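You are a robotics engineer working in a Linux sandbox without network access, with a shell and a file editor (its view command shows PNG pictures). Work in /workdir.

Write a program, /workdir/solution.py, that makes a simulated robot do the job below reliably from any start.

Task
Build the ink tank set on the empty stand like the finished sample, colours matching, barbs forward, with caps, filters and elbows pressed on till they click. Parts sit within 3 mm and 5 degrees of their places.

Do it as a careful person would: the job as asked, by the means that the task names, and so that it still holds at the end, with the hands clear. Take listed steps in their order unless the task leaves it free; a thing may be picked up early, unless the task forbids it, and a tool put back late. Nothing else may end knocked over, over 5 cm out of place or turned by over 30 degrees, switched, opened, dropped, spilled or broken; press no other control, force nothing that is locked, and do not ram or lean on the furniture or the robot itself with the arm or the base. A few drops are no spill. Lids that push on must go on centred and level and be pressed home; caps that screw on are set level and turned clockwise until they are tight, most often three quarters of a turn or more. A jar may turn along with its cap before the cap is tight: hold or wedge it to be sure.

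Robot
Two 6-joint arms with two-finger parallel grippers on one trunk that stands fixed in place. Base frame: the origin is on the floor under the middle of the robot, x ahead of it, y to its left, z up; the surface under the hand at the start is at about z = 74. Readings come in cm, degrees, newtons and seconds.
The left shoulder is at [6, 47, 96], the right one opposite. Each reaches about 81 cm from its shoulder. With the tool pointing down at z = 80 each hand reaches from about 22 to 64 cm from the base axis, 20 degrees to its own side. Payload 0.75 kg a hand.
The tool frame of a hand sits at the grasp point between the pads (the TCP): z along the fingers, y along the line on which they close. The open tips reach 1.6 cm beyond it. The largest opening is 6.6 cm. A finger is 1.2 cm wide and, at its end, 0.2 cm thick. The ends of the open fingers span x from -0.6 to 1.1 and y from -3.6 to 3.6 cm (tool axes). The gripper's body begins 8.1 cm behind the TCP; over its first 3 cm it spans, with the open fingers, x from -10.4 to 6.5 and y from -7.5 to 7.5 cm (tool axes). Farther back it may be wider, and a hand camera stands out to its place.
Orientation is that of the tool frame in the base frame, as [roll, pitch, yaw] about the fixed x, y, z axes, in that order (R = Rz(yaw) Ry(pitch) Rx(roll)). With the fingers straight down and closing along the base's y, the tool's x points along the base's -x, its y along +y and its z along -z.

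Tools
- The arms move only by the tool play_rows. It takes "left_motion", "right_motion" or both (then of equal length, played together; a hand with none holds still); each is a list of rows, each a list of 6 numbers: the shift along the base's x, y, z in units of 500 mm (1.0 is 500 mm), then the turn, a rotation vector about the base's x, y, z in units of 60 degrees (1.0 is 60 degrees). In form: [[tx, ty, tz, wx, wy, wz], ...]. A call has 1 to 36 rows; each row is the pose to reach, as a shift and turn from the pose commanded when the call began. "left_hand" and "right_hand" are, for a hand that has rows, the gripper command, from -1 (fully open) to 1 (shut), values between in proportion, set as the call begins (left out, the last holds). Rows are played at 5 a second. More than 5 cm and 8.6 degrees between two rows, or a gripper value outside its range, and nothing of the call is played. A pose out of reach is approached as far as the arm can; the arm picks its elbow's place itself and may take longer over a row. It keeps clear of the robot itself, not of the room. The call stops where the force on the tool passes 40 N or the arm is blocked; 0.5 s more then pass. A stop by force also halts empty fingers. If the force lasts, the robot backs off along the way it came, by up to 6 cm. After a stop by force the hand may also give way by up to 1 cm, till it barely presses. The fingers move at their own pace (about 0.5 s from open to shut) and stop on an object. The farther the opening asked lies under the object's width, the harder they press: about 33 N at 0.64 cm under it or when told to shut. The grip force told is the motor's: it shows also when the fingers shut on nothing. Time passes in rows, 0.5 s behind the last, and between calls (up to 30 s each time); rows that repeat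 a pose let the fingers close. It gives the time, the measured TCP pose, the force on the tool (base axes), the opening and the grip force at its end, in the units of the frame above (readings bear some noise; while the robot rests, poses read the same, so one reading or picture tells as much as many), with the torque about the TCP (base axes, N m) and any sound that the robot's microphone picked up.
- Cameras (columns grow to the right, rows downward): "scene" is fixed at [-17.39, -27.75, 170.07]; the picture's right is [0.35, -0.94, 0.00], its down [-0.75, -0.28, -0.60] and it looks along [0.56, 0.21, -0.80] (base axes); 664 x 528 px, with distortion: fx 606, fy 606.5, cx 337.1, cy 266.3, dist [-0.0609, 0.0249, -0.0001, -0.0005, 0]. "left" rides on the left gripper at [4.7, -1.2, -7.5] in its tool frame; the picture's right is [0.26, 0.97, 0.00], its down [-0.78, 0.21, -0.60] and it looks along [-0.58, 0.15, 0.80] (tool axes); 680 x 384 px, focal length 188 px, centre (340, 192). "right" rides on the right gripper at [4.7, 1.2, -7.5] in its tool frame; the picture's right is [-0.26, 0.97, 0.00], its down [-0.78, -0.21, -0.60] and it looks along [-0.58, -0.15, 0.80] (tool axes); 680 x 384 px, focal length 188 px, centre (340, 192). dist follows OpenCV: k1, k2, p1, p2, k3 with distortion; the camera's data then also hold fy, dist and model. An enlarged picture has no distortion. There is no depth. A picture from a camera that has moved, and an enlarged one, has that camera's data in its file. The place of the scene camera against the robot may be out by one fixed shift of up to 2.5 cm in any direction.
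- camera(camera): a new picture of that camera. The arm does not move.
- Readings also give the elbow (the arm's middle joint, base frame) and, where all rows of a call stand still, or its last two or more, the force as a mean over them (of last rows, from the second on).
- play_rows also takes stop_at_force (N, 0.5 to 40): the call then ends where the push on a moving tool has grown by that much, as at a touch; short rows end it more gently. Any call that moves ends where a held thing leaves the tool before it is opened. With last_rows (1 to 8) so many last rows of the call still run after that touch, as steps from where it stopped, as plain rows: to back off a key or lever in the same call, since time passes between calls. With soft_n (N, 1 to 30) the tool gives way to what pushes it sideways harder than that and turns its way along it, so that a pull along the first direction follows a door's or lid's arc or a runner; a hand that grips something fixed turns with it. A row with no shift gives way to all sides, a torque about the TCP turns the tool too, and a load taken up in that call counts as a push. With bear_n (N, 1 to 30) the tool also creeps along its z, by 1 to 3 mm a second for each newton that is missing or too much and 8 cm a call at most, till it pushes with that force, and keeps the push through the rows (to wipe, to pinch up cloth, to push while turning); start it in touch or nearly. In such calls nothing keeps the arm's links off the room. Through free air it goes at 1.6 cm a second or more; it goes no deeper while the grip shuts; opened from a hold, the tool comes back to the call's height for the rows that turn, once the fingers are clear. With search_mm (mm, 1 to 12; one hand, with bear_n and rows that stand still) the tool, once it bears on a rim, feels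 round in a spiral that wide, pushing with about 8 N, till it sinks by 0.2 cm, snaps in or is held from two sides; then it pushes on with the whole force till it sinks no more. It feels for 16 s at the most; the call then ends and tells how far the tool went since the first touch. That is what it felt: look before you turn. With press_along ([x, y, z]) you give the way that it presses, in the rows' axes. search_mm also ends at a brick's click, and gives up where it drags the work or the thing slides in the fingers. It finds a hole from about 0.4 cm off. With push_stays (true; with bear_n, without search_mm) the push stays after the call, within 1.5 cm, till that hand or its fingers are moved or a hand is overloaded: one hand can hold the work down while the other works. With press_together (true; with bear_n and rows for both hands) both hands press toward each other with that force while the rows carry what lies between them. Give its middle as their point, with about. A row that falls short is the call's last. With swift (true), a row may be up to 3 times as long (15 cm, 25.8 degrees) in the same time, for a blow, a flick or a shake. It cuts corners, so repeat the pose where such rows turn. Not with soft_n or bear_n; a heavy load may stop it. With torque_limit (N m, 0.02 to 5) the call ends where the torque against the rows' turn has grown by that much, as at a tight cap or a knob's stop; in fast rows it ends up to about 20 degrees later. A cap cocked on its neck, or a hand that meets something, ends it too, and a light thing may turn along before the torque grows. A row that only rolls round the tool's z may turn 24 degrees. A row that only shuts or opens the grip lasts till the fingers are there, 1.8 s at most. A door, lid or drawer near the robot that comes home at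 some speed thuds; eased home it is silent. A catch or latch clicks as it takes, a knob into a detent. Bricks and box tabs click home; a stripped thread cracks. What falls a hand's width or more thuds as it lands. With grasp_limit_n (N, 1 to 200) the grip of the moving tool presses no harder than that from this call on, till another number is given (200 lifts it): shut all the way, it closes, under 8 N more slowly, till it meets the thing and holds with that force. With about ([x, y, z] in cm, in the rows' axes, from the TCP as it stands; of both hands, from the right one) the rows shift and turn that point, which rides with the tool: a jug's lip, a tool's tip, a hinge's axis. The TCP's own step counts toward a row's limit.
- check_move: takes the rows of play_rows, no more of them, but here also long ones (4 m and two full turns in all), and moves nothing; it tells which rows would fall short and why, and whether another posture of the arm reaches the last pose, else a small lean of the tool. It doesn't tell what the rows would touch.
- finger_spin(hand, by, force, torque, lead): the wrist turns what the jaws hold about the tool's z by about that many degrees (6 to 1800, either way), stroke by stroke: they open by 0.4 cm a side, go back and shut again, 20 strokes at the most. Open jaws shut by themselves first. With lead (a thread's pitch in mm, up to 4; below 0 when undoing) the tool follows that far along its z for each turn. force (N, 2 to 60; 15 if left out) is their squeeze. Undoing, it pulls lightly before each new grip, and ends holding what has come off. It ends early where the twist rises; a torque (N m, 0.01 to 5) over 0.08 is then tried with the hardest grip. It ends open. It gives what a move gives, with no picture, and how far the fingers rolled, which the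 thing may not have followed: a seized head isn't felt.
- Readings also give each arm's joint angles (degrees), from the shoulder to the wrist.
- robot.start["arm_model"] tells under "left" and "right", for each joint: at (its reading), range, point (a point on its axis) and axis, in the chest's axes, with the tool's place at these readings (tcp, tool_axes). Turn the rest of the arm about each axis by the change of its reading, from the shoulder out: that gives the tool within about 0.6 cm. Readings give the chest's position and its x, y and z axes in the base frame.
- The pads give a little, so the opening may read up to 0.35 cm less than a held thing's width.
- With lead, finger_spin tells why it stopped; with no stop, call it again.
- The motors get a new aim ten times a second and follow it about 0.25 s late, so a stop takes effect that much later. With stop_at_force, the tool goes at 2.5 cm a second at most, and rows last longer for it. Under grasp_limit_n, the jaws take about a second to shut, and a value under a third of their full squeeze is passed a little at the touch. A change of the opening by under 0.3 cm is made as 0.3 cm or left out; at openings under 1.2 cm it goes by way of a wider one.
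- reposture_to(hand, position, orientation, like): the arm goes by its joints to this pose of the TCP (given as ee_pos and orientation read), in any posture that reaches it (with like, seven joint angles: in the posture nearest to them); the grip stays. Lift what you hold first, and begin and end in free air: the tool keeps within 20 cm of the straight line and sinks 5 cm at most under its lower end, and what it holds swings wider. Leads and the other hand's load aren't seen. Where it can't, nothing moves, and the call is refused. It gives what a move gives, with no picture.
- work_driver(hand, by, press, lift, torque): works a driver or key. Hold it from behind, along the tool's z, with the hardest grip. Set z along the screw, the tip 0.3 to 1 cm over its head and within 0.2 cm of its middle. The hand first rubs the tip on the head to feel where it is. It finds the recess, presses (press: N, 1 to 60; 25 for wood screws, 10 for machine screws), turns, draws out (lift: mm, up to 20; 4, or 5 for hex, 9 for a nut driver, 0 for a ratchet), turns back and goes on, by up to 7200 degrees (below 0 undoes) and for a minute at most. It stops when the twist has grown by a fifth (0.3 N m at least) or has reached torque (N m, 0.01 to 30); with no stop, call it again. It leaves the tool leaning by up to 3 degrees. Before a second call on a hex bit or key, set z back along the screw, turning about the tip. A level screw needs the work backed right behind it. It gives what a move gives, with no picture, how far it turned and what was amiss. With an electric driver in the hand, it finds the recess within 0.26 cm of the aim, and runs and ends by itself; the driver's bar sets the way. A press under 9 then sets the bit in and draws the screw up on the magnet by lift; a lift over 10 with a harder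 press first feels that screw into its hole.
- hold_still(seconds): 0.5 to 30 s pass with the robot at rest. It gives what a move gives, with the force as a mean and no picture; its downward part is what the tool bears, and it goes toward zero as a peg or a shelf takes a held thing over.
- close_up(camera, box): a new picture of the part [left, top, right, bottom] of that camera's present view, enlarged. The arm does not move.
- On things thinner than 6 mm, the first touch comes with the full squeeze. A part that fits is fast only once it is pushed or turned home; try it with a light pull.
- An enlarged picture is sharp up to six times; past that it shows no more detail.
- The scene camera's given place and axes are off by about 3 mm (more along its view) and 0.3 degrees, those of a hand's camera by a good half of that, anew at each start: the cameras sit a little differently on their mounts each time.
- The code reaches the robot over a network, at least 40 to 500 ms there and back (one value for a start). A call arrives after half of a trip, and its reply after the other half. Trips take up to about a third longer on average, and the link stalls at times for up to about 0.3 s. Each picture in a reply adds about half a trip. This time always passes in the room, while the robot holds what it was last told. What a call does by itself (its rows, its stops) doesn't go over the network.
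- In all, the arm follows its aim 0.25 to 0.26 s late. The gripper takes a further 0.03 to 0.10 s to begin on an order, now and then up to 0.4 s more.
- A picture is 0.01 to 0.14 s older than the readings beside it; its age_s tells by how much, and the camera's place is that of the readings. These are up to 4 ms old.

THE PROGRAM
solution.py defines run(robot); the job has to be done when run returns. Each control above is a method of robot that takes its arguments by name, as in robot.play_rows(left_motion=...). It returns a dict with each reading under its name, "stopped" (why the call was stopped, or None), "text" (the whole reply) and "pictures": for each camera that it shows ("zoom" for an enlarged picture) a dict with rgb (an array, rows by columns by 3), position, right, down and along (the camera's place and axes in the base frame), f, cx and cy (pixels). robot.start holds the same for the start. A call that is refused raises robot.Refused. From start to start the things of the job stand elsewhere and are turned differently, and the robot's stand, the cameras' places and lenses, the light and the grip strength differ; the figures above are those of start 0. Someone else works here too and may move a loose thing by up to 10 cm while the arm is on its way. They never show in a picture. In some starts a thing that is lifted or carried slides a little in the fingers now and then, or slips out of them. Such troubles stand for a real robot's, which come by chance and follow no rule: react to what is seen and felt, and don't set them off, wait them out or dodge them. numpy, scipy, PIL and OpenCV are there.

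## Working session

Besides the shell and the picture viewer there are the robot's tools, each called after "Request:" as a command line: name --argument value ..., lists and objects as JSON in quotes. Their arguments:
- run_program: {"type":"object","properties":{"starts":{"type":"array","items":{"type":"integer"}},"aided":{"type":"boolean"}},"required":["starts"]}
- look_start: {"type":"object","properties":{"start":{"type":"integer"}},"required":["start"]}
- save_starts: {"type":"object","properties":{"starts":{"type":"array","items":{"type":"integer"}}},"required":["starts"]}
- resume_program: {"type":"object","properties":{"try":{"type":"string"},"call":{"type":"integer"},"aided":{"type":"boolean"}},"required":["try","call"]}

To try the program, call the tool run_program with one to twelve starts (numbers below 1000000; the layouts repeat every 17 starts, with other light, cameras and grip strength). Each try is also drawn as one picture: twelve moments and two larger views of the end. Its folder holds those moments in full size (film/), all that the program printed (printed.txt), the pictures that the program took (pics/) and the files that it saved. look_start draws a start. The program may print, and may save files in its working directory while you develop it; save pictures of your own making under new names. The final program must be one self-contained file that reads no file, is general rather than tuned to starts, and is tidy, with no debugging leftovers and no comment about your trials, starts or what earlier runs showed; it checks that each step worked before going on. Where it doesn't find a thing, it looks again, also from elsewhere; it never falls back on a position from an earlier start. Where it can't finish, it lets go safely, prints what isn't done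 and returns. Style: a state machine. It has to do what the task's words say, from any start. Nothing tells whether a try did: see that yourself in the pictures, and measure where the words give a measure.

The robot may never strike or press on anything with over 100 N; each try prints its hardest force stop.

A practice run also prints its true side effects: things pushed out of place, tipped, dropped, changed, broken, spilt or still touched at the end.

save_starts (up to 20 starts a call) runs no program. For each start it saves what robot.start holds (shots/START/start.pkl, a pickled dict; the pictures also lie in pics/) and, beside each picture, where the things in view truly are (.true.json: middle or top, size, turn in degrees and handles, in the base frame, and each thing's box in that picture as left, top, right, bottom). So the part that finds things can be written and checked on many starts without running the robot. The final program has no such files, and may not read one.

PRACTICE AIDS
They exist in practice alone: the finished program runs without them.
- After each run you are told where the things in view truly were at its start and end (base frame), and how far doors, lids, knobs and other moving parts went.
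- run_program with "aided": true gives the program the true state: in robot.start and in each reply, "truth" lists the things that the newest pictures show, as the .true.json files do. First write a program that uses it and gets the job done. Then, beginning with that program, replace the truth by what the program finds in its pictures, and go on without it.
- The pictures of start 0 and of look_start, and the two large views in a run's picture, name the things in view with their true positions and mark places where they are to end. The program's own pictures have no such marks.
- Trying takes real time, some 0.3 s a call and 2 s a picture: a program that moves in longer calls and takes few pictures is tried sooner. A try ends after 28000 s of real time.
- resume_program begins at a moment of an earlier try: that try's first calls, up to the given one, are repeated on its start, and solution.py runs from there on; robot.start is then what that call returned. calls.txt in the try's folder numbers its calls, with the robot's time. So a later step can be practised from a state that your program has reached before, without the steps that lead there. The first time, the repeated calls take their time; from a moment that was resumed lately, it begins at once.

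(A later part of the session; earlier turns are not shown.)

```bash
cd /workdir && cat src/e_view.py src/f_arm.py src/g_cal.py
```

```text
# ----------------------------------------------------------------------------
# Pictures, and fitting a shape's edges to them. Poses are in the camera frame.
# ----------------------------------------------------------------------------

BINS = 8


class View:
    """A picture with its lens. axes turns the picture's own frame into the camera's."""

    def __init__(self, rgb, f, centre, axes=np.eye(3)):
        self.rgb = np.asarray(rgb, np.float32)
        self.f, self.centre, self.axes = f, np.array(centre, float), axes
        self.size = np.array(self.rgb.shape[1::-1])
        self._maps = None

    def pixels(self, points):
        local = points @ self.axes
        return local[..., :2] / np.maximum(local[..., 2:], 1e-3) * self.f + self.centre

    def rays(self, pixels):
        flat = (np.asarray(pixels, float) - self.centre) / self.f
        return unit(np.concatenate([flat, np.ones_like(flat[..., :1])], -1)) @ self.axes.T

    def contains(self, pixels, border=2):
        return ((pixels > border) & (pixels < self.size - 1 - border)).all(-1)

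    def colours(self, pixels):
        grid = np.asarray(pixels, np.float32).reshape(len(pixels), -1, 2)
        values = cv2.remap(self.rgb, grid, None, cv2.INTER_LINEAR, borderMode=cv2.BORDER_REPLICATE)
        return values.reshape(*np.shape(pixels)[:-1], 3)

    def aimed(self, point, per_cm, half):
        """A square picture that looks straight at point and shows half cm around it."""
        f, size = per_cm * norm(point), int(2 * half * per_cm) | 1
        along = unit(point)
        right = unit(np.cross(EY, along))
        out = View(np.zeros((size, size, 3)), f, (size // 2, size // 2), np.c_[right, np.cross(along, right), along])
        source = self.pixels(out.rays(np.stack(np.meshgrid(np.arange(size), np.arange(size)), -1)))
        shrink = self.f / f / max(along @ self.axes[:, 2], 0.3)
        smooth = cv2.GaussianBlur(self.rgb, (0, 0), 0.42 * shrink) if shrink > 1.3 else self.rgb
        out.rgb = View(smooth, self.f, self.centre).colours(source)
        return out

    def edge_maps(self):
        """For each of BINS directions, how clearly (0 to 1) an edge runs that way near each pixel."""
        if self._maps is None:
            smooth = cv2.GaussianBlur(self.rgb, (0, 0), 0.7)
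            gx, gy = cv2.Sobel(smooth, -1, 1, 0) / 8, cv2.Sobel(smooth, -1, 0, 1) / 8
            xx, yy, xy = (gx * gx).mean(2), (gy * gy).mean(2), (gx * gy).mean(2)
            strength = np.sqrt(xx + yy)
            crest = strength - cv2.morphologyEx(strength, cv2.MORPH_OPEN, np.ones((7, 7)))
            clear = crest ** 2 / (crest ** 2 + (1.0 + 0.012 * smooth.mean(2)) ** 2)
            clear *= np.minimum(strength / (cv2.dilate(strength, None) + 1e-6) + 0.15, 1) ** 3
            angle = 0.5 * np.arctan2(2 * xy, xx - yy)
            maps = [clear * np.cos(angle - np.float32(k * np.pi / BINS)) ** 8 for k in range(BINS)]
            self._maps = [cv2.GaussianBlur(cv2.dilate(m, None), (0, 0), 0.7) for m in maps]
        return self._maps


def edges_in_sight(shape, T, screens=()):
    """Edge points and directions of a shape at T that no screen (shape, pose, margin) hides."""
    points, directions, shows = shape.outline(inv(T)[:3, 3])
    points, directions = apply(T, points[shows]), directions[shows] @ T[:3, :3].T
    keep = unscreened(points, screens) & (points[:, 2] > 0.5)
    return points[keep], directions[keep]


def unscreened(points, screens):
    keep = np.ones(len(points), bool)
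    for shape, T, margin in screens:
        middle, back = apply(T, shape.middle), inv(T)
        near = keep & (norm(np.cross(unit(points), middle), axis=1) < shape.radius + 2 * margin)
        if near.any():
            keep[near] = ~shape.hides(apply(back, points[near]), back[:3, 3], margin)
    return keep


def across(view, points, directions):
    """Pixels of edge points, unit normals of the edges there, and pixels per cm along them."""
    pixels = view.pixels(points)
    run = (view.pixels(points + 0.01 * directions) - pixels) / 0.01
    return pixels, unit(run[:, ::-1] * (1, -1)), norm(run, axis=1)


def slide(view, shape, T, reach, screens=()):
    """Slide the shape's outline up to reach pixels over an aimed view: best score and pose."""
    points, directions = edges_in_sight(shape, T, screens)
    stride = 1 + len(points) // 260
    pixels, normals, _ = across(view, points[::stride], directions[::stride])
    keep = view.contains(pixels, reach + 1)
    if keep.sum() < 20:
        return 0.0, T
    maps = view.edge_maps()
    bins = np.round(np.arctan2(normals[:, 1], normals[:, 0]) / np.pi * BINS).astype(int) % BINS
    total = np.zeros((2 * reach + 1, 2 * reach + 1), np.float32)
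    for (u, v), k in zip(np.round(pixels[keep]).astype(int), bins[keep]):
        total += maps[k][v - reach:v + reach + 1, u - reach:u + reach + 1]
    _, best, _, place = cv2.minMaxLoc(total)
    swing = np.cross(view.rays(view.centre), view.rays(view.centre + place - reach))
    return best / len(pixels), nudged(pose(), np.r_[0, 0, 0, swing]) @ T


def edge_candidates(view, pixels, normals, reach, most=4):
    """Along each normal: offsets in pixels of the strongest edges, and their clearness (0 to 1)."""
    steps = np.arange(-reach - 3, reach + 4)
    line = pixels[:, None] + steps[:, None] * normals[:, None]
    side = (normals[:, ::-1] * (1, -1))[:, None]
    profile = sum(view.colours(line + k * side) for k in (-2, -1, 0, 1, 2)) / 5
    slope = (2 * (profile[:, 3:-1] - profile[:, 1:-3]) + 0.5 * (profile[:, 4:] - profile[:, :-4])) / 6
    strength = np.sqrt((slope ** 2).mean(2))
    before, here, after = strength[:, :-2], strength[:, 1:-1], strength[:, 2:]
    peak = (here > before) & (here >= after) & view.contains(line[:, 3:-3])
    offset = steps[3:-3] + 0.5 * (after - before) / np.maximum(2 * here - before - after, 1e-6) * peak
    crest = (strength - cv2.morphologyEx(strength, cv2.MORPH_OPEN, np.ones((1, 9))))[:, 1:-1] * peak
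    clear = crest ** 2 / (crest ** 2 + (0.8 + 0.01 * profile[:, 3:-3].mean(2)) ** 2)
    best = np.argsort(-crest, axis=1)[:, :most]
    return tuple(np.take_along_axis(a, best, 1) for a in (offset, clear, crest))


def pixel_rates(view, points, normals, origin):
    """How far each edge point moves along its normal for a step of the shape's pose."""
    local = points @ view.axes
    lean = (normals * local[:, :2]).sum(1) / local[:, 2]
    rate = (np.c_[normals, -lean] * view.f / local[:, 2:]) @ view.axes.T
    return np.c_[rate, np.cross(points - origin, rate)]


class Fit:
    """Pose T of a shape whose edges best match the views, given a prior pose and covariance.

    score is the share of the edge points in sight that found an edge, count their number,
    and information what the pictures alone tell about a step of T.
    """

    def __init__(self, views, shape, start, prior, covariance, screens=(), slack=0.15):
        self.T, self.score, self.count, self.information = start, 0.0, 0, np.zeros((6, 6))
        self.surprise, firmness = 0.0, inv(covariance)
        for share in (1.0, 0.5, 0.2, 0.0):
            points, directions = edges_in_sight(shape, self.T, screens)
            found = [self._match(view, points, directions, share * slack) for view in views]
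            found = [f for f in found if f]
            if not found:
                self.score = 0.0
                return
            rates, offsets, clear, crest, spread = (np.concatenate(a) for a in zip(*found))
            appeal = clear * np.sqrt(crest / (crest.max(1, keepdims=True) + 1e-6))
            pull, step = step_between(self.T, prior), np.zeros(6)
            for narrowing in (1.0, 1.0, 0.8, 0.65, 0.5, 0.5):
                sigma = np.maximum(spread * narrowing, 0.7)[:, None]
                miss = offsets - (rates @ step)[:, None]
                vote = appeal * np.exp(-0.5 * (miss / sigma) ** 2)
                vote *= 0.15 / sigma ** 2 / (vote.sum(1, keepdims=True) + 0.25)
                self.information = rates.T @ (rates * vote.sum(1, keepdims=True))
                weight = firmness * (0.7 / sigma.mean())
                step = np.linalg.solve(self.information + weight, rates.T @ (vote * offsets).sum(1) + weight @ pull)
            self.T = nudged(self.T, step)
            self.count = len(rates)
            self.score = (np.sqrt(clear) * np.exp(-0.5 * (miss / 1.3) ** 2)).max(1).mean()
        away = step_between(prior, self.T)
        self.surprise = np.sqrt(away @ firmness @ away)

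    def _match(self, view, points, directions, slack):
        pixels, normals, run = across(view, points, directions)
        per_cm = view.f / (points @ view.axes[:, 2])
        keep = view.contains(pixels, 4) & (run > 0.25 * per_cm)
        if keep.sum() < 12:
            return None
        spread = np.maximum(slack * per_cm[keep], 1.2)
        reach = int(min(2.2 * np.median(spread), 40)) + 3
        return (pixel_rates(view, points[keep], normals[keep], self.T[:3, 3]),
                *edge_candidates(view, pixels[keep], normals[keep], reach), spread)


def match(view, shape, guesses, covariance, screens, reach, tries=3, focus=None):
    """The best fit that lies within about reach cm, across the line of sight, of one of the guesses.

    focus is a point of the shape and a radius, where the view shows only that much of it.
    """
    middle, radius = focus or (shape.middle, shape.radius)
    per_cm = np.clip(40 / radius, 7 if reach > 1 else 14, 20)
    aimed = view.aimed(apply(guesses[0], middle), per_cm, 1.25 * radius + reach + 0.3)
    slid = [(*slide(aimed, shape, T, int(reach * per_cm), screens), T) for T in guesses]
    slid.sort(key=lambda entry: -entry[0])
    fits = [Fit([view], shape, start, T, covariance, screens, 1.6 / per_cm) for _, start, T in slid[:tries]]
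    return max(fits, key=lambda fit: fit.score)


# ----------------------------------------------------------------------------
# An arm with its gripper and its camera.
# ----------------------------------------------------------------------------

ROW_UNIT = np.repeat([50, 60 * DEG], 3)
JOINT_SIGNS = {"left": (-1, 1, 1, -1, 1, -1), "right": (1, 1, 1, 1, 1, 1)}
WIDEST = 6.6
STIFFNESS = np.array([1.3, 5.8, 5.8, 0.95, 2.0, 0.3])  # N m for each degree of lead
RESTING = np.array([0.0, -20, 110, 0, 90, 0])
TUCK = np.array([0, -1.0, 1, 0, 0, 0])    # draws the hand toward the shoulder
SIGHT = unit(np.array([-0.2, 0, 1]))      # where, in tool axes, the camera sees past the fingers


def camera_pose(picture):
    axes = np.stack([picture[name] for name in ("right", "down", "along")], 1)
    return pose(Rotation.from_matrix(axes).as_matrix(), picture["position"])


def friction(q):
    """By how many degrees each joint trails its command."""
    return np.array([0.12, 0.2, 0.45, 0.25, 0.25, 0.05]) + abs(loads(q)) * (0, 0.072, 0, 0, 0, 0)


def rates(q):
    """The tool's step for one degree of each joint, one column for each."""
    return step_between(chain(q), chain(q + 0.01 * np.eye(6))).T / 0.01


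def spans(path, cm, degrees):
    """The length of each piece of a joint path, in units of that shift or that turn of the tool."""
    poses = chain(path)
    steps = step_between(poses[:-1], poses[1:])
    return np.maximum(norm(steps[:, :3], axis=1) / cm, norm(steps[:, 3:], axis=1) / (degrees * DEG)) + 1e-9


class Interrupted(Exception):
    """A move did not come to its end."""


class Arm:
    def __init__(self, robot, side):
        start = robot.start
        self.robot, self.side = robot, side
        self.base = shift(*np.add(start["chest position"], start["arm_model"][side]["point"][1]))
        self.errors = NO_ERRORS
        self.take_readings(start)
        self.aim = self.q
        picture = start["pictures"][side]
        self.lens = self.view_of(picture)
        self.mount = self.told_mount = inv(self.tool()) @ camera_pose(picture)

    def take_readings(self, reply):
        def reading(name):
            return reply[f"{self.side}_{name}"]

        self.q = np.delete(reading("joint angles"), 2) * JOINT_SIGNS[self.side]
        self.refine(pose(Rotation.from_euler("xyz", reading("orientation"), True).as_matrix(), reading("ee_pos")))
        self.gap, self.force = reading("finger_gap"), np.array(reading("wrist_force"))
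        self.text, self.stopped = reply["text"], reply["stopped"]

    def refine(self, told):
        """Sharpen the joint readings by the tool's told pose, which has more digits."""
        weights = np.repeat([10, 1 / DEG], 3)
        J = rates(self.q) * weights[:, None]
        miss = step_between(self.base @ chain(self.q), told) * weights
        self.q = self.q + np.linalg.solve(J.T @ J + np.eye(6), J.T @ miss)

    def tool(self, q=None):
        return self.base @ chain(self.q if q is None else q, self.errors)

    def camera(self, q=None):
        return self.tool(q) @ self.mount

    def joints(self, tool):
        return joints_for(inv(self.base) @ tool, self.errors)

    def raised(self, tool, heights):
        """Joints for the tool lifted by each height, and drawn in where that is out of reach."""
        wrist = apply(inv(self.base) @ tool, -HAND_LENGTH * EZ)
        reach = np.maximum(norm(wrist) - 0.05 * heights, 57.5)
        excess = np.maximum(norm(wrist[:2]) - np.sqrt(reach ** 2 - (wrist[2] + heights) ** 2), 0)
        return self.joints(shift(*np.outer(-unit(wrist[:2]), excess), heights) @ tool)

    def play(self, aims, **options):
        """Command the joints through the aims, five a second."""
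        aims = np.vstack([self.aim, aims])
        if not np.isfinite(aims).all():
            raise Interrupted("a pose is out of reach")
        pieces = np.ceil(spans(aims, 4.6, 8.0)).astype(int)
        aims = np.vstack([np.linspace(a, b, n + 1)[1:] for a, b, n in zip(aims, aims[1:], pieces)])
        for chunk in np.array_split(aims, (len(aims) + 35) // 36):
            rows = step_between(chain(self.aim), chain(chunk)) / ROW_UNIT
            self.take_readings(self.robot.play_rows(**{self.side + "_motion": rows.tolist()}, **options))
            self.aim = self.q if self.stopped else chunk[-1]
            if self.stopped:
                raise Interrupted(self.stopped)

    def follow(self, path, speed=1.0, **options):
        """Go along a joint path, easing in and out and leading each joint by its friction."""
        path = np.vstack([self.q, path])
        if not np.isfinite(path).all():
            raise Interrupted("a pose is out of reach")
        length = np.r_[0, np.cumsum(spans(path, 3.5 * speed, 7.0 * speed))]
        pace = np.cumsum(np.r_[0.4, np.ones(int(length[-1])), 0.5, 0.2, 0.06])
        way = np.stack([np.interp(pace / pace[-1] * length[-1], length, joint) for joint in path.T], 1)
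        lead, aims = self.aim - self.q, []
        for before, q in zip(np.vstack([self.q, way]), way):
            lead = np.clip(lead + 6 * (q - before), -friction(q), friction(q))
            aims.append(q + lead)
        self.play(aims, **options)
        self.aim = self.aim + (self.q - path[-1]) * np.clip(length[-1] * speed, 0.5, 1)

    def line(self, goal, speed=0.5, **options):
        """Move the tool straight to the pose goal."""
        tool = self.tool()
        path = self.joints(nudged(tool, np.linspace(0, 1, 9)[1:, None] * step_between(tool, goal)))
        self.follow(path, speed, **options)

    def rise(self, height, speed=0.5):
        self.follow(self.raised(self.tool(), np.linspace(0, height, 9)[1:]), speed)

    def swing_axes(self, point):
        """At a point of the tool: outward from the shoulder, sideways, and the way that the shoulder lifts it."""
        outward = unit(apply(self.tool(), point) - self.base[:3, 3])
        sideways = unit(np.cross(EZ, outward))
        return np.array([outward, sideways, np.cross(outward, sideways)])

    def swing(self, point, cm):
        """The change of the joints that lowers a point of the tool with the shoulder alone."""
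        return np.eye(6)[1] * cm / norm((apply(self.tool(), point) - self.base[:3, 3])[:2]) / DEG

    def stir(self, point, radii, changes):
        """Change the command while it circles, which frees the joints from their friction."""
        angle = 2.2 * np.arange(len(radii))
        circle = np.c_[radii * np.cos(angle), radii * np.sin(angle), 0 * angle] @ self.swing_axes(point)
        self.play(self.aim + changes + circle @ inv(rates(self.q))[:, :3].T)

    def settle(self, goal, point):
        """Bring a point of the tool to within 0.3 mm of the arc that leads down through its goal."""
        axes = self.swing_axes(point)
        log = []  #D
        for _ in range(8):
            miss = axes @ (apply(goal, point) - apply(self.tool(), point))
            log.append(round(norm(miss[:2]) * 10, 1))  #D
            if norm(miss[:2]) > 0.3 or abs(miss[2]) > 0.2:
                self.follow([self.joints(goal)], 0.3)
                self.play([self.q])
            elif norm(miss[:2]) > 0.03:
                change = self.joints(shift(*miss[:2] @ axes[:2]) @ self.tool()) - self.q
                self.stir(point, np.r_[np.linspace(0.35, 0.1, 9), 0], 0.7 * change)
            else:
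                break
        say("  settle", *log, miss * 10, step_between(goal, self.tool())[3:] / DEG)  #D

    def sink(self, point, cm, rows, radius=0.0, restart=True):
        """Lower a point of the tool with the shoulder, feeling round by radius on the way."""
        lead = np.eye(6)[1] * (friction(self.q) - self.aim + self.q) * restart
        changes = np.vstack([0.6 * lead, lead + np.outer(np.linspace(0, 1, rows + 1), self.swing(point, cm))])
        self.stir(point, np.r_[0, np.full(rows, radius), 0], changes)

    def push(self, point, force):
        """Lead the joints so that a point of the tool, which is in touch, pushes with that force."""
        levers = (apply(self.tool(self.q + 0.01 * np.eye(6)), point) - apply(self.tool(), point)) / DEG
        torques = levers @ force
        aim = self.q + torques / STIFFNESS + 0.7 * np.clip(torques, -1, 1) * friction(self.q)
        self.play(np.linspace(self.aim, aim, 5)[[1, 2, 3, 4, 4, 4]])

    def opening(self, gap):
        """The option of a move that sets the fingers to that gap."""
        return {self.side + "_hand": float(np.clip(1 - 2 * gap / WIDEST, -1, 1))}

    def set_gap(self, gap):
        self.play([self.aim], **self.opening(gap))

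    def view_of(self, picture):
        view = View(picture["rgb"], picture["f"], (picture["cx"] - 0.5, picture["cy"] - 0.5))
        view.q, view.gap = self.q, self.gap
        return view

    def picture(self, points):
        """A picture from the hand's camera, enlarged so that it just holds the points."""
        size = self.lens.size
        pixels = np.clip(self.lens.pixels(apply(inv(self.camera()), points)), 0, size)
        low, high = pixels.min(0), pixels.max(0)
        half = size / 2 * np.clip(((high - low) / size).max(), 1 / 6, 1)
        middle = np.clip((low + high) / 2, half, size - half)
        box = np.round(np.r_[middle - half, middle + half]).astype(int).tolist()
        return self.view_of(self.robot.close_up(camera=self.side, box=box)["pictures"]["zoom"])


# ----------------------------------------------------------------------------
# Calibration: every sight of the stand tells how the arms differ from their
# readings, and where the stand is.
# ----------------------------------------------------------------------------

class Calibration:
    SIZE = 2 * len(ERROR_SCALE)

    def __init__(self, arms):
        self.arms, self.sights = arms, []
        self.x = np.zeros(self.SIZE)  # both arms' errors, then x, y, yaw of each place the stand has had

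    def stand(self):
        return standing(*self.x[-3:-1], TABLE, self.x[-1])

    def new_place(self, T):
        self.x = np.r_[self.x, T[:2, 3], yaw_of(T)]

    def add(self, arm, view, fit):
        covariance = inv(fit.information + inv(doubt(1, 3))) + carried(doubt(0.04, 0.1), pose(), fit.T[:3, 3])
        self.sights.append((self.arms.index(arm), (len(self.x) - self.SIZE) // 3 - 1, view.q, arm.base,
                            arm.mount, fit.T, np.linalg.cholesky(inv(covariance)).T))
        firmness = np.diag(np.where(np.arange(len(self.x)) < self.SIZE, 1.0, 0.0))
        for tolerance in (100, 30, 6, 6):
            misses = self._misses(self.x + 1e-4 * np.eye(len(self.x) + 1, len(self.x), -1))
            weight = 1 / np.hypot(1, norm(misses[0], axis=1, keepdims=True) / tolerance)
            J = ((misses[1:] - misses[0]) * weight).reshape(len(self.x), -1) / 1e-4
            self.x = self.x - np.linalg.solve(J @ J.T + firmness + 1e-4 * np.eye(len(self.x)),
                                              J @ (misses[0] * weight).ravel() + firmness @ self.x)
        for arm, errors in zip(self.arms, np.split(self.x[:self.SIZE], 2)):
            arm.errors = errors

    def _misses(self, xs):
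        side, place, q, base, mount, seen, root = (np.array(a) for a in zip(*self.sights))
        errors = xs[:, :self.SIZE].reshape(len(xs), 2, -1)[:, side]
        x, y, yaw = np.moveaxis(xs[:, self.SIZE:].reshape(len(xs), -1, 3)[:, place], -1, 0)
        expected = inv(base @ chain(q, errors) @ mount) @ standing(x, y, TABLE, yaw)
        return (root @ step_between(expected, seen)[..., None])[..., 0]
```

```bash
cd /workdir && cat src/h_bench.py src/i_sight.py src/k_plan.py
```

```text
# ----------------------------------------------------------------------------
# The bench: what is where, what is in the way, and how the hands get about.
# ----------------------------------------------------------------------------

class Part:
    """A part. T is its pose on the table, in the tool of its holder, or (in a slot) on the stand."""

    def __init__(self, kind, colour, T):
        self.kind, self.colour, self.shape, self.T = kind, colour, kind.shape, T
        self.holder = self.slot = None


class Bench:
    def __init__(self, robot):
        self.arms = [Arm(robot, side) for side in ("left", "right")]
        self.parts = []
        self.stand = self.room = None  # the stand's pose now, and at the beginning
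        self.others = []  # shape and pose of what else is in the way

    def pose_of(self, part):
        if part.holder:
            return part.holder.tool() @ part.T
        return part.T if part.slot is None else self.stand @ part.T

    def filled(self):
        return tuple(part.slot for part in self.parts if part.slot)

    def load_of(self, arm):
        return next((part for part in self.parts if part.holder is arm), None)

    def cloud(self, but=None):
        """Points on everything that a hand must keep off."""
        things = [(p.shape, self.pose_of(p)) for p in self.parts if p is not but and not p.holder] + self.others
        if self.stand is not None:
            things.append((STAND, self.stand))
        return np.vstack([np.zeros((0, 3))] + [apply(T, shape.surface) for shape, T in things])

    def route(self, arm, goal):
        """A joint path to the tool pose goal that goes up, across and down, as low as is safe."""
        cloud, load, start = self.cloud(), self.load_of(arm), arm.tool()
        ends = np.array([FINGERTIP]) if load is None else apply(load.T, load.shape.vertices)

        def room(T):
            gaps = list(clearances(T, arm.gap, cloud))
            if load:
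                gaps.append(load.shape.nearest(apply(inv(T @ load.T), cloud)))
            return min(*gaps, apply(T, ends)[:, 2].min() - TABLE)

        def column(T, height):
            return arm.raised(T, np.linspace(0, max(TABLE + height - apply(T, ends)[:, 2].min(), 0), 9))

        near = spans(np.array([arm.q, arm.joints(goal)]), 6, 30)[0] < 1
        routes = []
        for height, tuck in ((0, 0), (5, 0), (12.5, 0), (12.5, 12), (17, 0), (17, 12), (20, 25))[0 if near else 2:]:
            up, down = column(start, height), column(goal, height)[::-1]
            across = np.linspace(up[-1], down[0], 21) + np.outer(np.sin(np.linspace(0, np.pi, 21)), TUCK) * tuck
            gaps = [room(T) for T in arm.tool(across)]
            routes.append((min(gaps), np.vstack([up, across, down])))
            if min(gaps) > np.clip(min(gaps[0], gaps[-1]) - 0.2, 0.8, 2.2):
                return routes[-1][1]
        return max(routes, key=lambda route: route[0])[1]

    def go(self, arm, goal, gap=None):
        """Take the tool to the pose goal, with the other arm out of its way."""
        for other in self.arms:
            if other is not arm and abs(other.q - RESTING).max() > 8:
                other.follow(self.route(other, other.tool(RESTING)))
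        arm.follow(self.route(arm, goal), **({} if gap is None else arm.opening(gap)))

    def viewpoints(self, arm, target, distances, leans):
        """Free tool poses from which the hand's camera looks at target, the easiest first."""
        yaw, lean, distance = grid(np.arange(-120, 121, 20), leans, distances)
        tools = gripping(target, yaw, lean) @ pose(position=FINGERTIP - arm.mount[:3, 3] - np.outer(distance, SIGHT))
        cost, cloud = strain(arm.joints(tools)), self.cloud()
        return [tools[k] for k in np.argsort(cost) if cost[k] < 1 and min(clearances(tools[k], WIDEST, cloud)) > 2]

    def screens(self, arm, view, but=()):
        """What may hide a thing in a view: shapes, their poses in the camera's frame, margins."""
        back = inv(arm.camera(view.q))
        screens = [(fingers(view.gap), inv(arm.mount), 0.12)]
        for part in self.parts:
            if part not in but and part.holder in (None, arm):
                T = inv(arm.mount) @ part.T if part.holder else back @ self.pose_of(part)
                screens.append((part.shape, T, 0.1))
        return screens


def clearances(tool, gap, cloud):
    """How far the fingers, and the rest of the hand, keep off the cloud and the table."""
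    near = apply(inv(tool), cloud[norm(cloud - apply(tool, -8 * EZ), axis=1) < 17])
    near[:, 1] = abs(near[:, 1])
    return (min(FINGER.nearest(near - gap / 2 * EY), apply(tool, FINGER.vertices)[:, 2].min() - TABLE),
            min(HAND.nearest(near), apply(tool, HAND.vertices)[:, 2].min() - TABLE))


# ----------------------------------------------------------------------------
# Looking at things whose place is roughly known.
# ----------------------------------------------------------------------------

def find_mount(arm):
    """Find how the camera sits on the hand, from the fingers' outline at two openings."""
    T = inv(arm.told_mount)
    covariance = carried(doubt(0.2, 0.2), pose(), T[:3, 3])
    for gap in (1.5, 5.0):
        arm.set_gap(gap)
        view = arm.picture(apply(arm.tool(), corners((-1, -gap / 2 - 1.2, -1.5), (1.5, gap / 2 + 1.2, 2))))
        fit = match(view, fingers(arm.gap), [T], covariance, (), 0.5)
        if fit.score < 0.55:
            return False
        T, covariance = fit.T, inv(inv(covariance) + 0.3 * fit.information)
    arm.mount = inv(T)
    return True


def variants(T, turns, depths=(0,)):
    """A pose in the camera's frame, turned about its z and moved by shares of its distance."""
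    return [pose(position=depth * T[:3, 3]) @ T @ turn("z", angle) for angle in turns for depth in depths]


def search_stand(bench, arm, view, middle):
    """The best fit of the stand within some 12 cm of middle."""
    back, screens, fits = inv(arm.camera(view.q)), bench.screens(arm, view), []
    for x, y in zip(*grid((-8, 0, 8), (-8, 0, 8))):
        T = back @ shift(middle[0] + x, middle[1] + y, TABLE)
        guesses = variants(T, np.arange(-20, 21, 4), (-0.05, 0, 0.05))
        fits.append(match(view, STAND, guesses, doubt(4, 6), screens, 5.5, 2))
    return max(fits, key=lambda fit: fit.score * min(fit.count, 600))


def stand_fit(bench, arm, reach):
    """A view of the stand, which is within reach cm of its known place, and its fit."""
    view = arm.picture(apply(bench.stand, STAND.box(reach)))
    T = inv(arm.camera(view.q)) @ bench.stand
    guesses = variants(T, np.array([-1.2, 0, 1.2]) * reach, np.array([-0.012, 0, 0.012]) * reach)
    covariance = carried(doubt(0.4 * reach, 1.2 * reach), pose(), T[:3, 3])
    return view, match(view, STAND, guesses, covariance, bench.screens(arm, view), reach)


def levelled(T):
    return standing(*T[:2, 3], TABLE, yaw_of(T))


def see(bench, arm, view, shape, T, covariance, reach, but, turns=(0,), focus=None):
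    """The pose of a shape that is expected at T, as this view shows it, or None if it is not there.

    covariance is in the axes of the room, about the shape's middle or the focus.
    """
    camera = arm.camera(view.q)
    expected = inv(camera) @ T
    middle = apply(T, focus[0] if focus else shape.middle)
    way = 0.6 * min(reach, 1) * unit(middle - camera[:3, 3])
    guesses = [inv(camera) @ shift(*middle + k * way) @ turn("z", angle) @ shift(*-middle) @ T
               for angle in turns for k in (0, -1, 1)]
    fit = match(view, shape, guesses, carried(covariance, inv(camera) @ shift(*middle), expected[:3, 3]),
                bench.screens(arm, view, but), reach, 2, focus)
    show(view, shape, fit, bench.screens(arm, view, but), step_between(T @ shift(*apply(inv(T), middle)), camera @ fit.T @ shift(*apply(inv(T), middle))))  #D
    return camera @ fit.T if fit.score > 0.5 and fit.count > 25 else None


def see_loose(bench, arm, part, reach):
    """Look at a part on the table and correct its pose. False if it is not there."""
    view = arm.picture(apply(part.T, part.shape.box(reach)))
    spin = 0 if part.kind.is_round and tilt_of(part.T) % 180 < 10 else 6 * reach
    T = see(bench, arm, view, part.shape, part.T, doubt(0.4 * reach, (0.7, 0.7, spin + 0.1)), reach, [part],
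            np.unique([0, -spin, spin]))
    if T is not None:
        part.T = T
    return T is not None


def see_held(bench, part, view=None):
    """Look at a part in the hand and correct its pose. False if it is not there."""
    arm = part.holder
    view = view or arm.picture(apply(bench.pose_of(part), part.shape.box(0.4)))
    T = see(bench, arm, view, part.shape, arm.tool(view.q) @ part.T, doubt(0.2, 4), 0.5, [part])
    if T is not None:
        part.T = inv(arm.tool(view.q)) @ T
    return T is not None


def see_seat(bench, arm, slot):
    """The pose of a slot as the hand's camera sees it from close by, or None."""
    placed = [part for part in bench.parts if part.slot]
    mouth = slot.T @ shift(z=slot.kind.entry)
    radius = 8.0 if slot.kind is PLATE else 4.5
    view = arm.picture(apply(bench.stand @ mouth, corners((-3, -radius, -2), (3, radius, 2))))
    stand = see(bench, arm, view, set_shape(bench.filled()), bench.stand, doubt(0.3, (0.8, 0.8, 2)), 0.9, placed,
                focus=(mouth[:3, 3], radius))
    if stand is None:
        return None
    bench.stand, seat = levelled(stand), stand @ slot.T
    if slot.kind.post:
        view = arm.picture(apply(seat, slot.kind.post.box()))
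        post = see(bench, arm, view, slot.kind.post, seat, doubt((0.08, 0.08, 0.02), 0.1), 0.15, placed)
        seat = seat if post is None else post
    return seat


# ----------------------------------------------------------------------------
# Planning. The stand is so far out that the hands must lean to reach it, and a
# hand cannot lean every way. So a part is often set down on the way, turned or
# stood up, and taken anew by the same hand or by the other.
# ----------------------------------------------------------------------------

MOVE_COST = 2.5
SPARE_GAPS = (1.4, 0.9, 0.5)  # by how much the fingers open beyond the part's width


class Move:
    """One hand's move of a part from the pose start to the pose end, with the gaps to open to."""

    def __init__(self, arm, grasp, width, start, end, gaps, final):
        self.arm, self.grasp, self.width, self.start, self.end = arm, grasp, width, start, end
        (self.start_gap, self.end_gap), self.final = gaps, final


def free_spots(bench, part, cloud):
    """Poses in which the part may be put down in between."""
    kind, here = part.kind, bench.pose_of(part)
    rests = kind.rests if tilt_of(here) > 25 else kind.rests[:1]
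    spots = apply(bench.room, np.stack(grid((-20, -16.5, -13, -9.5), np.arange(-22, 43, 4), 0), 1))
    middle = apply(here, kind.shape.middle)
    spots = spots[(abs(spots[:, 1]) < 19) | (abs(spots[:, 1] - middle[1]) < 7)]
    low = cloud[cloud[:, 2] < TABLE + 12]
    poses = []
    for spot, (k, rest) in itertools.product(spots, enumerate(rests)):
        near = low[norm(low[:, :2] - spot[:2], axis=1) < kind.shape.radius + 3]
        for yaw in (0,) if kind.is_round and k == 0 else range(0, 360, 30):
            T = standing(*spot, yaw) @ shift(*-apply(rest, kind.shape.middle)[:2]) @ rest
            on_table = apply(inv(bench.room) @ T, kind.shape.box())[:, 0].min() > -24
            if on_table and kind.shape.nearest(apply(inv(T), near)) > 1.6:
                poses.append(T)
    return poses


def posture_costs(arms, tools):
    """For each tool pose and each arm, how awkward it is."""
    costs = np.full(tools.shape[:-2] + (len(arms),), np.inf)
    down = tools[..., 2, 2] < -np.cos(63 * DEG)
    lean = ((180 - tilt_of(tools[down])) / 55) ** 2
    costs[down] = np.stack([3 * strain(arm.joints(tools[down])) + lean for arm in arms], 1)
    return costs


def finger_room(tool, width, cloud, own):
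    """The cost of a grasp's tightness, and the gap to open to."""
    best = np.inf, 0
    for k, spare in enumerate(SPARE_GAPS):
        gap = min(width + spare, WIDEST)
        to_fingers, to_hand = clearances(tool, gap, cloud)
        if to_hand > 0.6 and min(to_fingers, *clearances(tool, gap, own)) > 0.1:
            best = min(best, (0.7 * k + 8 * max(0.4 - to_fingers, 0) + 1.5 * max(2 - to_hand, 0), gap))
    return best


def plan_move(bench, part, slot):
    """The first move of the cheapest way of the part to its slot, or None if there is none."""
    kind, cloud, arms = part.kind, bench.cloud(but=part), bench.arms
    poses = np.array([bench.pose_of(part), bench.stand @ slot.T] + free_spots(bench, part, cloud))[:, None] @ kind.spins
    grasps, widths, extra = kind.grasps, kind.widths, kind.costs
    if part.holder:
        grasps, widths, extra = np.r_[[inv(part.T)], grasps], np.r_[part.holder.gap + 0.1, widths], np.r_[0, extra]
    cost = posture_costs(arms, poses[:, :, None] @ grasps) + extra[:, None] / 2  # by place, spin, grasp, arm
    cost[1, :, grasps[:, 2, 0] > 0.2] = np.inf  # from straight above, the part would hide its seat
    gaps = {}
    if part.holder:
        held = 0, 0, 0, arms.index(part.holder)
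        cost[0], cost[held], gaps[held] = np.inf, 0, 0
    while True:
        least = cost.min(1).reshape(len(poses), -1)  # by place and hold
        remaining = np.where(np.arange(len(poses)) == 1, 0, np.inf)
        for _ in range(5):
            onward = (least[1:] + remaining[1:, None]).min(0) + MOVE_COST
            remaining = np.minimum(remaining, (least + onward).min(1))
        if np.isinf(remaining[0]):
            return None
        stops, place = [], 0
        while place != 1:
            hold = np.argmin(least[place] + onward)
            grasp, arm = divmod(hold, len(arms))
            for place in (place, 1 + np.argmin(least[1:, hold] + remaining[1:])):
                stops.append((place, np.argmin(cost[place, :, grasp, arm]), grasp, arm))
        unchecked = set(stops) - set(gaps)
        if not unchecked:
            break
        for stop in unchecked:
            T, grasp = poses[stop[:2]], stop[2]
            tightness, gaps[stop] = finger_room(T @ grasps[grasp], widths[grasp], cloud, apply(T, kind.shape.surface))
            cost[stop] += tightness
    say("  plan", slot, f"{remaining[0]:.1f}", len(gaps), *[f"{'>' if k % 2 else '| ' + arms[s[3]].side[0] + str(widths[s[2]].round(1))} {poses[s[:2]][:2, 3].round()} h{wrap(heading((poses[s[:2]] @ grasps[s[2]])[:3, 1]) - 90):.0f} l{180 - tilt_of(poses[s[:2]] @ grasps[s[2]]):.0f} c{cost[s]:.1f}" for k, s in enumerate(stops)])  #D
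    first, second = stops[:2]
    return Move(arms[first[3]], grasps[first[2]], widths[first[2]], poses[first[:2]], poses[second[:2]],
                (gaps[first], gaps[second]), second[0] == 1)
```

```bash
cd /workdir && cat src/m_main.py spy.py dev.py e10.py e11.py ed.py sv.py
```

```text
# ----------------------------------------------------------------------------
# The state machine. Each state is a method that returns the next one.
# ----------------------------------------------------------------------------

class Builder:
    PATIENCE = 8  # setbacks for one slot before giving up

    def __init__(self, robot):
        self.bench = Bench(robot)
        self.slots = all_slots()
        self.setbacks = collections.Counter()
        self.slot = self.part = self.move = self.arm = self.seat = None

    def run(self, state=None):
        state = state or self.calibrate
        while state:
            checkpoint(self, state)  #D
            try:
                state = state()
            except Interrupted as reason:
                state = self.setback(reason, self.recover)

    def setback(self, reason, state):
        say("SETBACK", self.slot, reason)  #D
        self.setbacks[self.slot] += 1
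        return state if self.setbacks[self.slot] < self.PATIENCE else None

    def calibrate(self):
        bench = self.bench
        calibration = Calibration(bench.arms)
        for arm, side in zip(bench.arms, (1, -1)):
            bench.go(arm, gripping((38, side * 8, 98), -side * 15, 20), WIDEST)
            view = arm.picture(apply(shift(52, 0, TABLE), STAND.box((12, 12, 0))))
            fit = search_stand(bench, arm, view, (53, 0))
            find_mount(arm)
            if bench.stand is None:
                calibration.new_place(arm.camera() @ fit.T)
            calibration.add(arm, view, fit)
            used = [arm.q]
            for reach in (3, 2, 1.5, 1.2, 1.2):
                bench.stand = bench.room = calibration.stand()
                bench.others = [(shape, bench.room) for shape in FIXTURES + [SAMPLE_ZONE, TANK_ZONE]]
                tools = np.array(bench.viewpoints(arm, apply(bench.stand, STAND.middle), (25, 30, 38), (5, 15, 25, 35)))
                novelty = norm((arm.joints(tools)[:, None] - used) * (2, 1, 1, 1, 1, 0.5), axis=2).min(1)
                bench.go(arm, tools[np.argmax(novelty)], WIDEST)
                used.append(arm.q)
                view, fit = stand_fit(bench, arm, reach)
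                if fit.score > 0.5:
                    calibration.add(arm, view, fit)
        bench.stand = bench.room = calibration.stand()
        bench.others = [(shape, bench.room) for shape in FIXTURES] + [(TRUNK, pose())]
        bench.others.append((set_shape(tuple(self.slots)), bench.room @ shift(5.4, 20.83, 2.32)))
        return self.survey

    def survey(self):
        parts_from_truth(self.bench)  #D
        return self.choose

    def choose(self):
        bench = self.bench
        for self.slot in self.slots:
            parts = [p for p in bench.parts if (p.kind, p.colour, p.slot) == (self.slot.kind, self.slot.colour, None)]
            if self.slot not in bench.filled() and parts:
                self.part = min(parts, key=lambda part: norm(part.T[:3, 3] - apply(bench.stand, (-15, 0, 0))))
                return self.locate
        return None

    def locate(self):
        """Plan the part's next move, hover over it and see that it is there."""
        bench, part = self.bench, self.part
        move = self.move = plan_move(bench, part, self.slot)
        if move is None:
            return self.setback("no way to grip it", self.choose)
        arm, part.T = move.arm, move.start
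        self.arm, tool = arm, part.T @ move.grasp
        clear = apply(part.T, part.shape.vertices)[:, 2].max() - apply(tool, FINGERTIP)[2]
        bench.go(arm, arm.tool(arm.raised(tool, np.array([clear + 2.5]))[0]), move.start_gap)
        if not see_loose(bench, arm, part, 1.2):
            return self.setback("it is not where it was", self.choose)
        change = step_between(move.start, part.T)
        return self.grip if norm(change[:2]) < 1 and norm(change[3:]) < 10 * DEG else self.locate

    def grip(self):
        bench, part, arm, move = self.bench, self.part, self.arm, self.move
        clear = apply(part.T, part.shape.vertices)[:, 2].max() - apply(part.T @ move.grasp, FINGERTIP)[2]
        arm.line(shift(z=clear + 0.6) @ part.T @ move.grasp)
        if not see_loose(bench, arm, part, 0.5):
            return self.setback("it is not where it was", self.locate)
        tool = part.T @ move.grasp
        arm.follow(arm.joints(shift(z=np.linspace(clear + 0.3, 0, 5)) @ tool), 0.3)
        for _ in range(2):
            if norm(apply(tool - arm.tool(), FINGERTIP)) > 0.12:
                arm.line(tool, 0.3)
        say("  at grasp", step_between(tool, arm.tool()) / [.1, .1, .1, DEG, DEG, DEG])  #D
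        part.holder, part.T = arm, inv(arm.tool()) @ part.T
        arm.play([arm.q], **arm.opening(0))
        say("  gap", arm.gap, move.width)  #D
        arm.rise(1.5, 0.3)
        return self.check_hold

    def holding(self):
        return abs(self.arm.gap + 0.1 - self.move.width) < 0.4

    def check_hold(self):
        if not self.holding() or not see_held(self.bench, self.part):
            return self.setback("the hand does not hold it", None)
        return self.carry

    def carry(self):
        bench, part, arm = self.bench, self.part, self.arm
        move = plan_move(bench, part, self.slot)
        if move is None:
            return self.setback("no way on", None)
        self.move = move
        height = part.kind.entry + 2.2 if move.final else 2.0
        bench.go(arm, shift(z=height) @ move.end @ inv(part.T))
        return self.align if move.final else self.set_down

    def set_down(self):
        bench, part, arm = self.bench, self.part, self.arm
        see_held(bench, part)
        arm.line(shift(z=0.4) @ self.move.end @ inv(part.T), 0.3)
        top = bench.pose_of(part)[2, 3]
        for depth in np.arange(0.45, 3, 0.45):
            arm.sink(part.T[:3, 3], 0.45, 2, restart=depth < 0.5)
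            say("  lower", depth, top - bench.pose_of(part)[2, 3], arm.force)  #D
            if top - bench.pose_of(part)[2, 3] < depth - 0.3:
                break
        return self.release

    def align(self):
        """Bring the part to just over its seat."""
        bench, part, arm = self.bench, self.part, self.arm
        spin = turn("z", yaw_of(self.move.end) - yaw_of(bench.stand) if part.kind.is_round else 0)
        for _ in range(3):
            seat = see_seat(bench, arm, self.slot)
            if seat is None or not see_held(bench, part):
                return self.setback("lost sight", None)
            self.seat = seat @ spin
            miss = step_between(bench.pose_of(part), self.seat)
            if norm(miss[:2]) < 0.4 and norm(miss[3:]) < 2 * DEG:
                break
            arm.line(self.seat @ shift(z=part.kind.entry + 2.0) @ inv(part.T))
        point = part.T[:3, 3]
        over = arm.tool(arm.joints(self.seat @ shift(z=part.kind.entry) @ inv(part.T)) - arm.swing(point, 0.35))
        arm.line(over, 0.3)
        arm.play([arm.q])
        arm.settle(over, point)
        return self.insert

    def height(self):
        """How far the part is above its seat, by the arm's readings."""
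        return (inv(self.seat) @ self.bench.pose_of(self.part))[2, 3]

    def insert(self):
        bench, part, arm = self.bench, self.part, self.arm
        point, entry = part.T[:3, 3], part.kind.entry
        arm.sink(point, self.height() - entry + 0.45, 4)
        say("  sunk", rel(self))  #D
        if self.height() > entry - 0.25:
            arm.sink(point, 0.5, 24, 0.2)
            say("  stirred", rel(self))  #D
        if self.height() > entry - 0.25:
            snap(self, "stuck")  #D
            if not part.kind.clicks:  #D
                arm.line(self.seat @ shift(z=entry + 2.0) @ inv(part.T), 0.3)
                return self.setback("it does not go in", self.align)
        if not part.kind.clicks:  #D
            arm.line(shift(z=-self.height() - 0.1) @ arm.tool(), 0.15)
        say("  lowered", rel(self))  #D
        snap(self, "lowered")  #D
        return self.press

    def press(self):
        part, arm = self.part, self.arm
        for force in (6, 12, 18, 24, 30) if part.kind.clicks else (5,):
            arm.push(part.T[:3, 3], -force * EZ)
            say("  pushed", force, rel(self))  #D
            if "click" in arm.text:
                break
        snap(self, "pressed")  #D
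        return self.release

    def release(self):
        bench, part, arm = self.bench, self.part, self.arm
        arm.play(np.linspace(arm.aim, arm.q, 3)[1:])
        part.holder, part.T = None, bench.pose_of(part)
        arm.play([arm.q], **arm.opening(self.move.end_gap))
        arm.rise(apply(part.T, part.shape.vertices)[:, 2].max() - apply(arm.tool(), FINGERTIP)[2] + 1.5, 0.3)
        return self.inspect

    def inspect(self):
        bench, part, arm = self.bench, self.part, self.arm
        see_loose(bench, arm, part, 0.6)
        if self.move.final:
            seat = see_seat(bench, arm, self.slot)
            say("  PLACED", self.slot, seat is not None and step_between(seat, part.T) / [.1, .1, .1, DEG, DEG, DEG])  #D
            part.slot, part.T = self.slot, self.slot.T
        return self.choose

    def recover(self):
        return None


def run(robot):
    Builder(robot).run()

# ---- dev only ----
import pickle, time, os, traceback, base64, zlib
np.set_printoptions(precision=2,suppress=True,linewidth=200)
class Spy:
    def __init__(s,robot):
        s.robot=robot; s.start=robot.start; s.Refused=robot.Refused; s.tag=None; s.log=[('start',{'tag':None},s.strip(robot.start))]; s.n=0; s.t=robot.start.get('time',0); s.truth=robot.start.get('truth')
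    def strip(s,r):
        q={k:v for k,v in r.items() if k!='pictures'}
        q['pictures']={c:{k:v for k,v in p.items() if k!='rgb'} for c,p in r.get('pictures',{}).items()}
        return q
    def __getattr__(s,name):
        if name.startswith('__'): raise AttributeError(name)
        def call(**kw):
            r=getattr(s.robot,name)(**kw); s.n+=1; s.t=r.get('time',s.t); s.truth=r.get('truth',s.truth)
            s.log.append((name,dict(kw,tag=s.tag),s.strip(r))); t=extra(r['text'])
            if name not in('close_up','camera') and t.strip(' |'): say('   TEXT',t[:300])
            return r
        return call
    def save(s): pickle.dump(s.log,open('log.pkl','wb'))
def draw(view,items,screens=(),text='',gain=1.0):
    im=np.clip(255*(view.rgb[:,:,::-1]/255)**0.7*gain,0,255).astype(np.uint8).copy()
    for k,(sh,T) in enumerate(items):
        P,_=edges_in_sight(sh,T,screens)
        for u,v in np.round(view.pixels(P)).astype(int):
            if 0<=u<im.shape[1] and 0<=v<im.shape[0]: im[v,u]=[(0,255,0),(255,0,255),(0,255,255)][k%3]
    cv2.putText(im,text,(4,16),0,0.55,(0,0,0),3,cv2.LINE_AA); cv2.putText(im,text,(4,16),0,0.55,(0,255,255),1,cv2.LINE_AA)
    return im
def truth_pose(t):
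    kind=[k for k in('plate','tank','cap','filter','elbow') if k in t['name']][0]
    return kind,shift(*t['centre'])@turn('z',t['yaw']+90)@shift(*-SHAPES[kind].middle)
def extra(t): return ' | '.join(l for l in t.split('\n') if not l.startswith(('left','right','chest','time','stops so far')))
def named():
    N=dict(SHAPES,STAND=STAND,TRUNK=TRUNK,**{f'F{i}':f for i,f in enumerate(FIXTURES)}); N.update({'K'+k.name:k for k in KINDS}); return N
class Pk(pickle.Pickler):
    def persistent_id(s,o):
        if isinstance(o,Spy): return 'spy'
        if isinstance(o,(Shape,Kind)):
            for k,v in named().items():
                if v is o: return k
            if len(o.solids)>40: return 'sample'
def dump(o,name):
    import io
    b=io.BytesIO(); Pk(b).dump(o); open(name,'wb').write(base64.b64encode(zlib.compress(b.getvalue())))
def undump(text,spy):
    import io
    class U(pickle.Unpickler):
        def persistent_load(s,k): return spy if k=='spy' else set_shape(tuple(all_slots())) if k=='sample' else named()[k]
        def find_class(s,m,n): return globals()[n] if m=='devmod' else super().find_class(m,n)
    return U(io.BytesIO(zlib.decompress(base64.b64decode(text)))).load()
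import sys,types
def register():
    m=sys.modules['devmod']=types.ModuleType('devmod')
    for k,v in list(globals().items()):
        if isinstance(v,type) and v.__module__==Spy.__module__ and v is not Spy: v.__module__='devmod'; setattr(m,k,v)
SPY=None; SHOW=True
def say(*a): print(f'[{SPY.n if SPY else 0}]',*a,file=open('say.txt','a'))

register()
STATE=None
def show(view,shape,fit,screens,step=np.zeros(6),tag=''):
    name=tag or next((k for k,v in named().items() if v is shape),'set' if shape.radius>5 else 'post')
    say(f'  see {name} {fit.score:.2f} n{fit.count} s{fit.surprise:.1f}',(step/[.1,.1,.1,DEG,DEG,DEG]).round(1))
    cv2.imwrite(f'd{SPY.n:04d}_{name}.jpg',draw(view,[(shape,fit.T)],screens,f'{SPY.n} {name} {fit.score:.2f}'),[1,88])
    SPY.fits.append((SPY.n,name,fit.T,view.f,view.centre,view.q,view.gap))
def snap(b,tag):
    v=b.arm.picture(apply(b.bench.pose_of(b.part),b.part.shape.box(1))); cv2.imwrite(f'd{SPY.n:04d}_{tag}.jpg',draw(v,[(b.part.shape,inv(b.arm.camera())@b.bench.pose_of(b.part))],(),f'{SPY.n} {tag}'),[1,88])
def rel(b): return f'{(step_between(b.seat,b.bench.pose_of(b.part))/[.1,.1,.1,DEG,DEG,DEG]).round(1)} F{b.arm.force}'
def checkpoint(b,state):
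    say(f'{state.__name__.upper()} {b.slot or ""} t={SPY.t:.0f}')
    for a in b.bench.arms: a.lens.rgb=None
    b.next=state.__name__; dump(b,'tmp.b64'); open('states.txt','a').write(f'{SPY.n} {state.__name__} {open("tmp.b64").read()}\n')
    if stop_when(b,state): raise KeyboardInterrupt
def stop_when(b,state): return False
def prepare(b): pass
def parts_from_truth(bench):
    K={k.name:k for k in KINDS}
    for _,_,r in SPY.log:
        for t in r.get('truth') or []:
            k,T=truth_pose(t)
            if t.get('tilt',0)<30 and not any(norm(p.T[:2,3]-T[:2,3])<1 for p in bench.parts): bench.parts.append(Part(K[k],t['name'].split()[0].replace('tank','black'),T))
    say('parts',len(bench.parts))
def run(robot):
    global SPY
    SPY=Spy(robot); SPY.fits=[]; t0=time.time()
    try:
        if STATE: n,name,text=STATE.split(); SPY.n=int(n); b=undump(text,SPY); prepare(b); b.run(getattr(b,b.next))
        else: b=Builder(SPY); prepare(b); b.run()
    except KeyboardInterrupt: pass
    except Exception: say(traceback.format_exc()); print('CRASH')
    finally: SPY.save(); pickle.dump(SPY.fits,open('fits.pkl','wb')); say('END real',round(time.time()-t0),'cpu',round(time.process_time()))
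PLATES=[[46.0, -17.0], [39.1, -0.5], [36.5, 18.7], [45.0, 2.6], [31.4, 16.6], [45.1, 5.6], [32.1, -4.8], [40.1, -8.5], [29.7, -14.2], [32.0, -10.7], [29.6, 3.9], [35.8, -3.8], [29.6, -7.3], [28.7, 4.4], [31.9, -9.0], [33.8, -17.5], [29.0, -7.1]]
def layout():
    c=[t['centre'][:2] for _,_,r in SPY.log for t in r.get('truth') or [] if 'plate' in t['name']]; return int(norm(np.subtract(PLATES,c[0]),axis=1).argmin()) if c else -1
def stop_when(b,state): return SPY.t>330
def prepare(b):
    if layout() in(2,): b.slots=b.slots[13:]+b.slots[:13]
    if layout() in(9,): b.slots=[b.slots[k] for k in(0,5,9,1,6,10,2,3,4,7,8,11,12,13,14,15,16)]
def prepare(b):
    B=b.bench; a=B.arms[0]; S=B.others[-1][1]; V=[]
    def shot(tag,p,r):
        v=a.picture(p+corners((-r,-r,-r),(r,r,r))); cv2.imwrite(f'z{SPY.n:03d}_{tag}.png',draw(v,[],(),tag))
    def at(p,d,leans):
        P=B.viewpoints(a,p,d,leans); B.go(a,P[0],WIDEST)
    at(apply(S,(0,-4,10)),(15,17),(50,55))
    shot('cap',apply(S,(-1.35,-6,10.1)),.5); shot('filter',apply(S,(1.46,-6,10.5)),.5); shot('cap',apply(S,(-1.35,-2,10.1)),.5)
    t=[p for p in B.parts if p.kind is TANK and p.colour=='yellow'][0]
    at(apply(t.T,(0,0,9)),(14,16),(40,50,55)); shot('neck',apply(t.T,(-1.35,0,8.8)),.5); shot('vent',apply(t.T,(1.46,0,8.8)),.5)
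    at(apply(B.stand,(-4.4,4,1.5)),(14,16),(35,40,45)); shot('peg',apply(B.stand,(-4.4,2,1.5)),.5); shot('corner',apply(B.stand,(-4.4,8,1.2)),.5); shot('pocket',apply(B.stand,(2,4,2)),.5)
    t=[p for p in B.parts if p.kind is PLATE][0]
    at(apply(t.T,(0,0,1)),(14,16),(25,30)); shot('holes',apply(t.T,(0,2,.75)),.5)
    raise KeyboardInterrupt
def sub(f,*pairs):
    s=open(f).read()
    for a,b in zip(pairs[::2],pairs[1::2]):
        assert s.count(a)==1,(f,a,s.count(a)); s=s.replace(a,b)
    open(f,'w').write(s)
def between(f,a,b,new):
    s=open(f).read(); assert s.count(a)==1,(f,a,s.count(a)); i=s.index(a); j=s.index(b,i+1) if b else len(s); open(f,'w').write(s[:i]+new+s[j:])
"""load survey runs"""
import sys,pickle,re,json,glob
exec(open('/workdir/lib.py').read()); exec(open('/workdir/spy.py').read()); register()
from mont import mont
def rundir(n): return sorted(glob.glob(f'/workdir/runs/01[34]_start{n}'))[-1]
def load(n):
    d=rundir(n); b=undump(open(d+'/bench.b64').read(),None); V=[]
    for tag,side,rgb,f,c,q,gap in pickle.load(open(d+'/views.pkl','rb')):
        v=View(rgb,f,c); v.q,v.gap,v.tag=q,gap,tag; v.arm=b.arms[side=='right']; V.append(v)
    return b,V
def truth(n):
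    out=[];cur=None
    for l in open('/workdir/tmp/all.txt'):
        if l[0]!=' ': cur=int(l.split()[0]); continue
        if cur==n%17:
            m=re.match(r'\s*(.*?) \((.*?)\) (\S+) (\S+) ',l); out.append(dict(name=m[1],centre=np.array(eval(m[2])),yaw=float(m[3]),tilt=float(m[4])))
    return out
```

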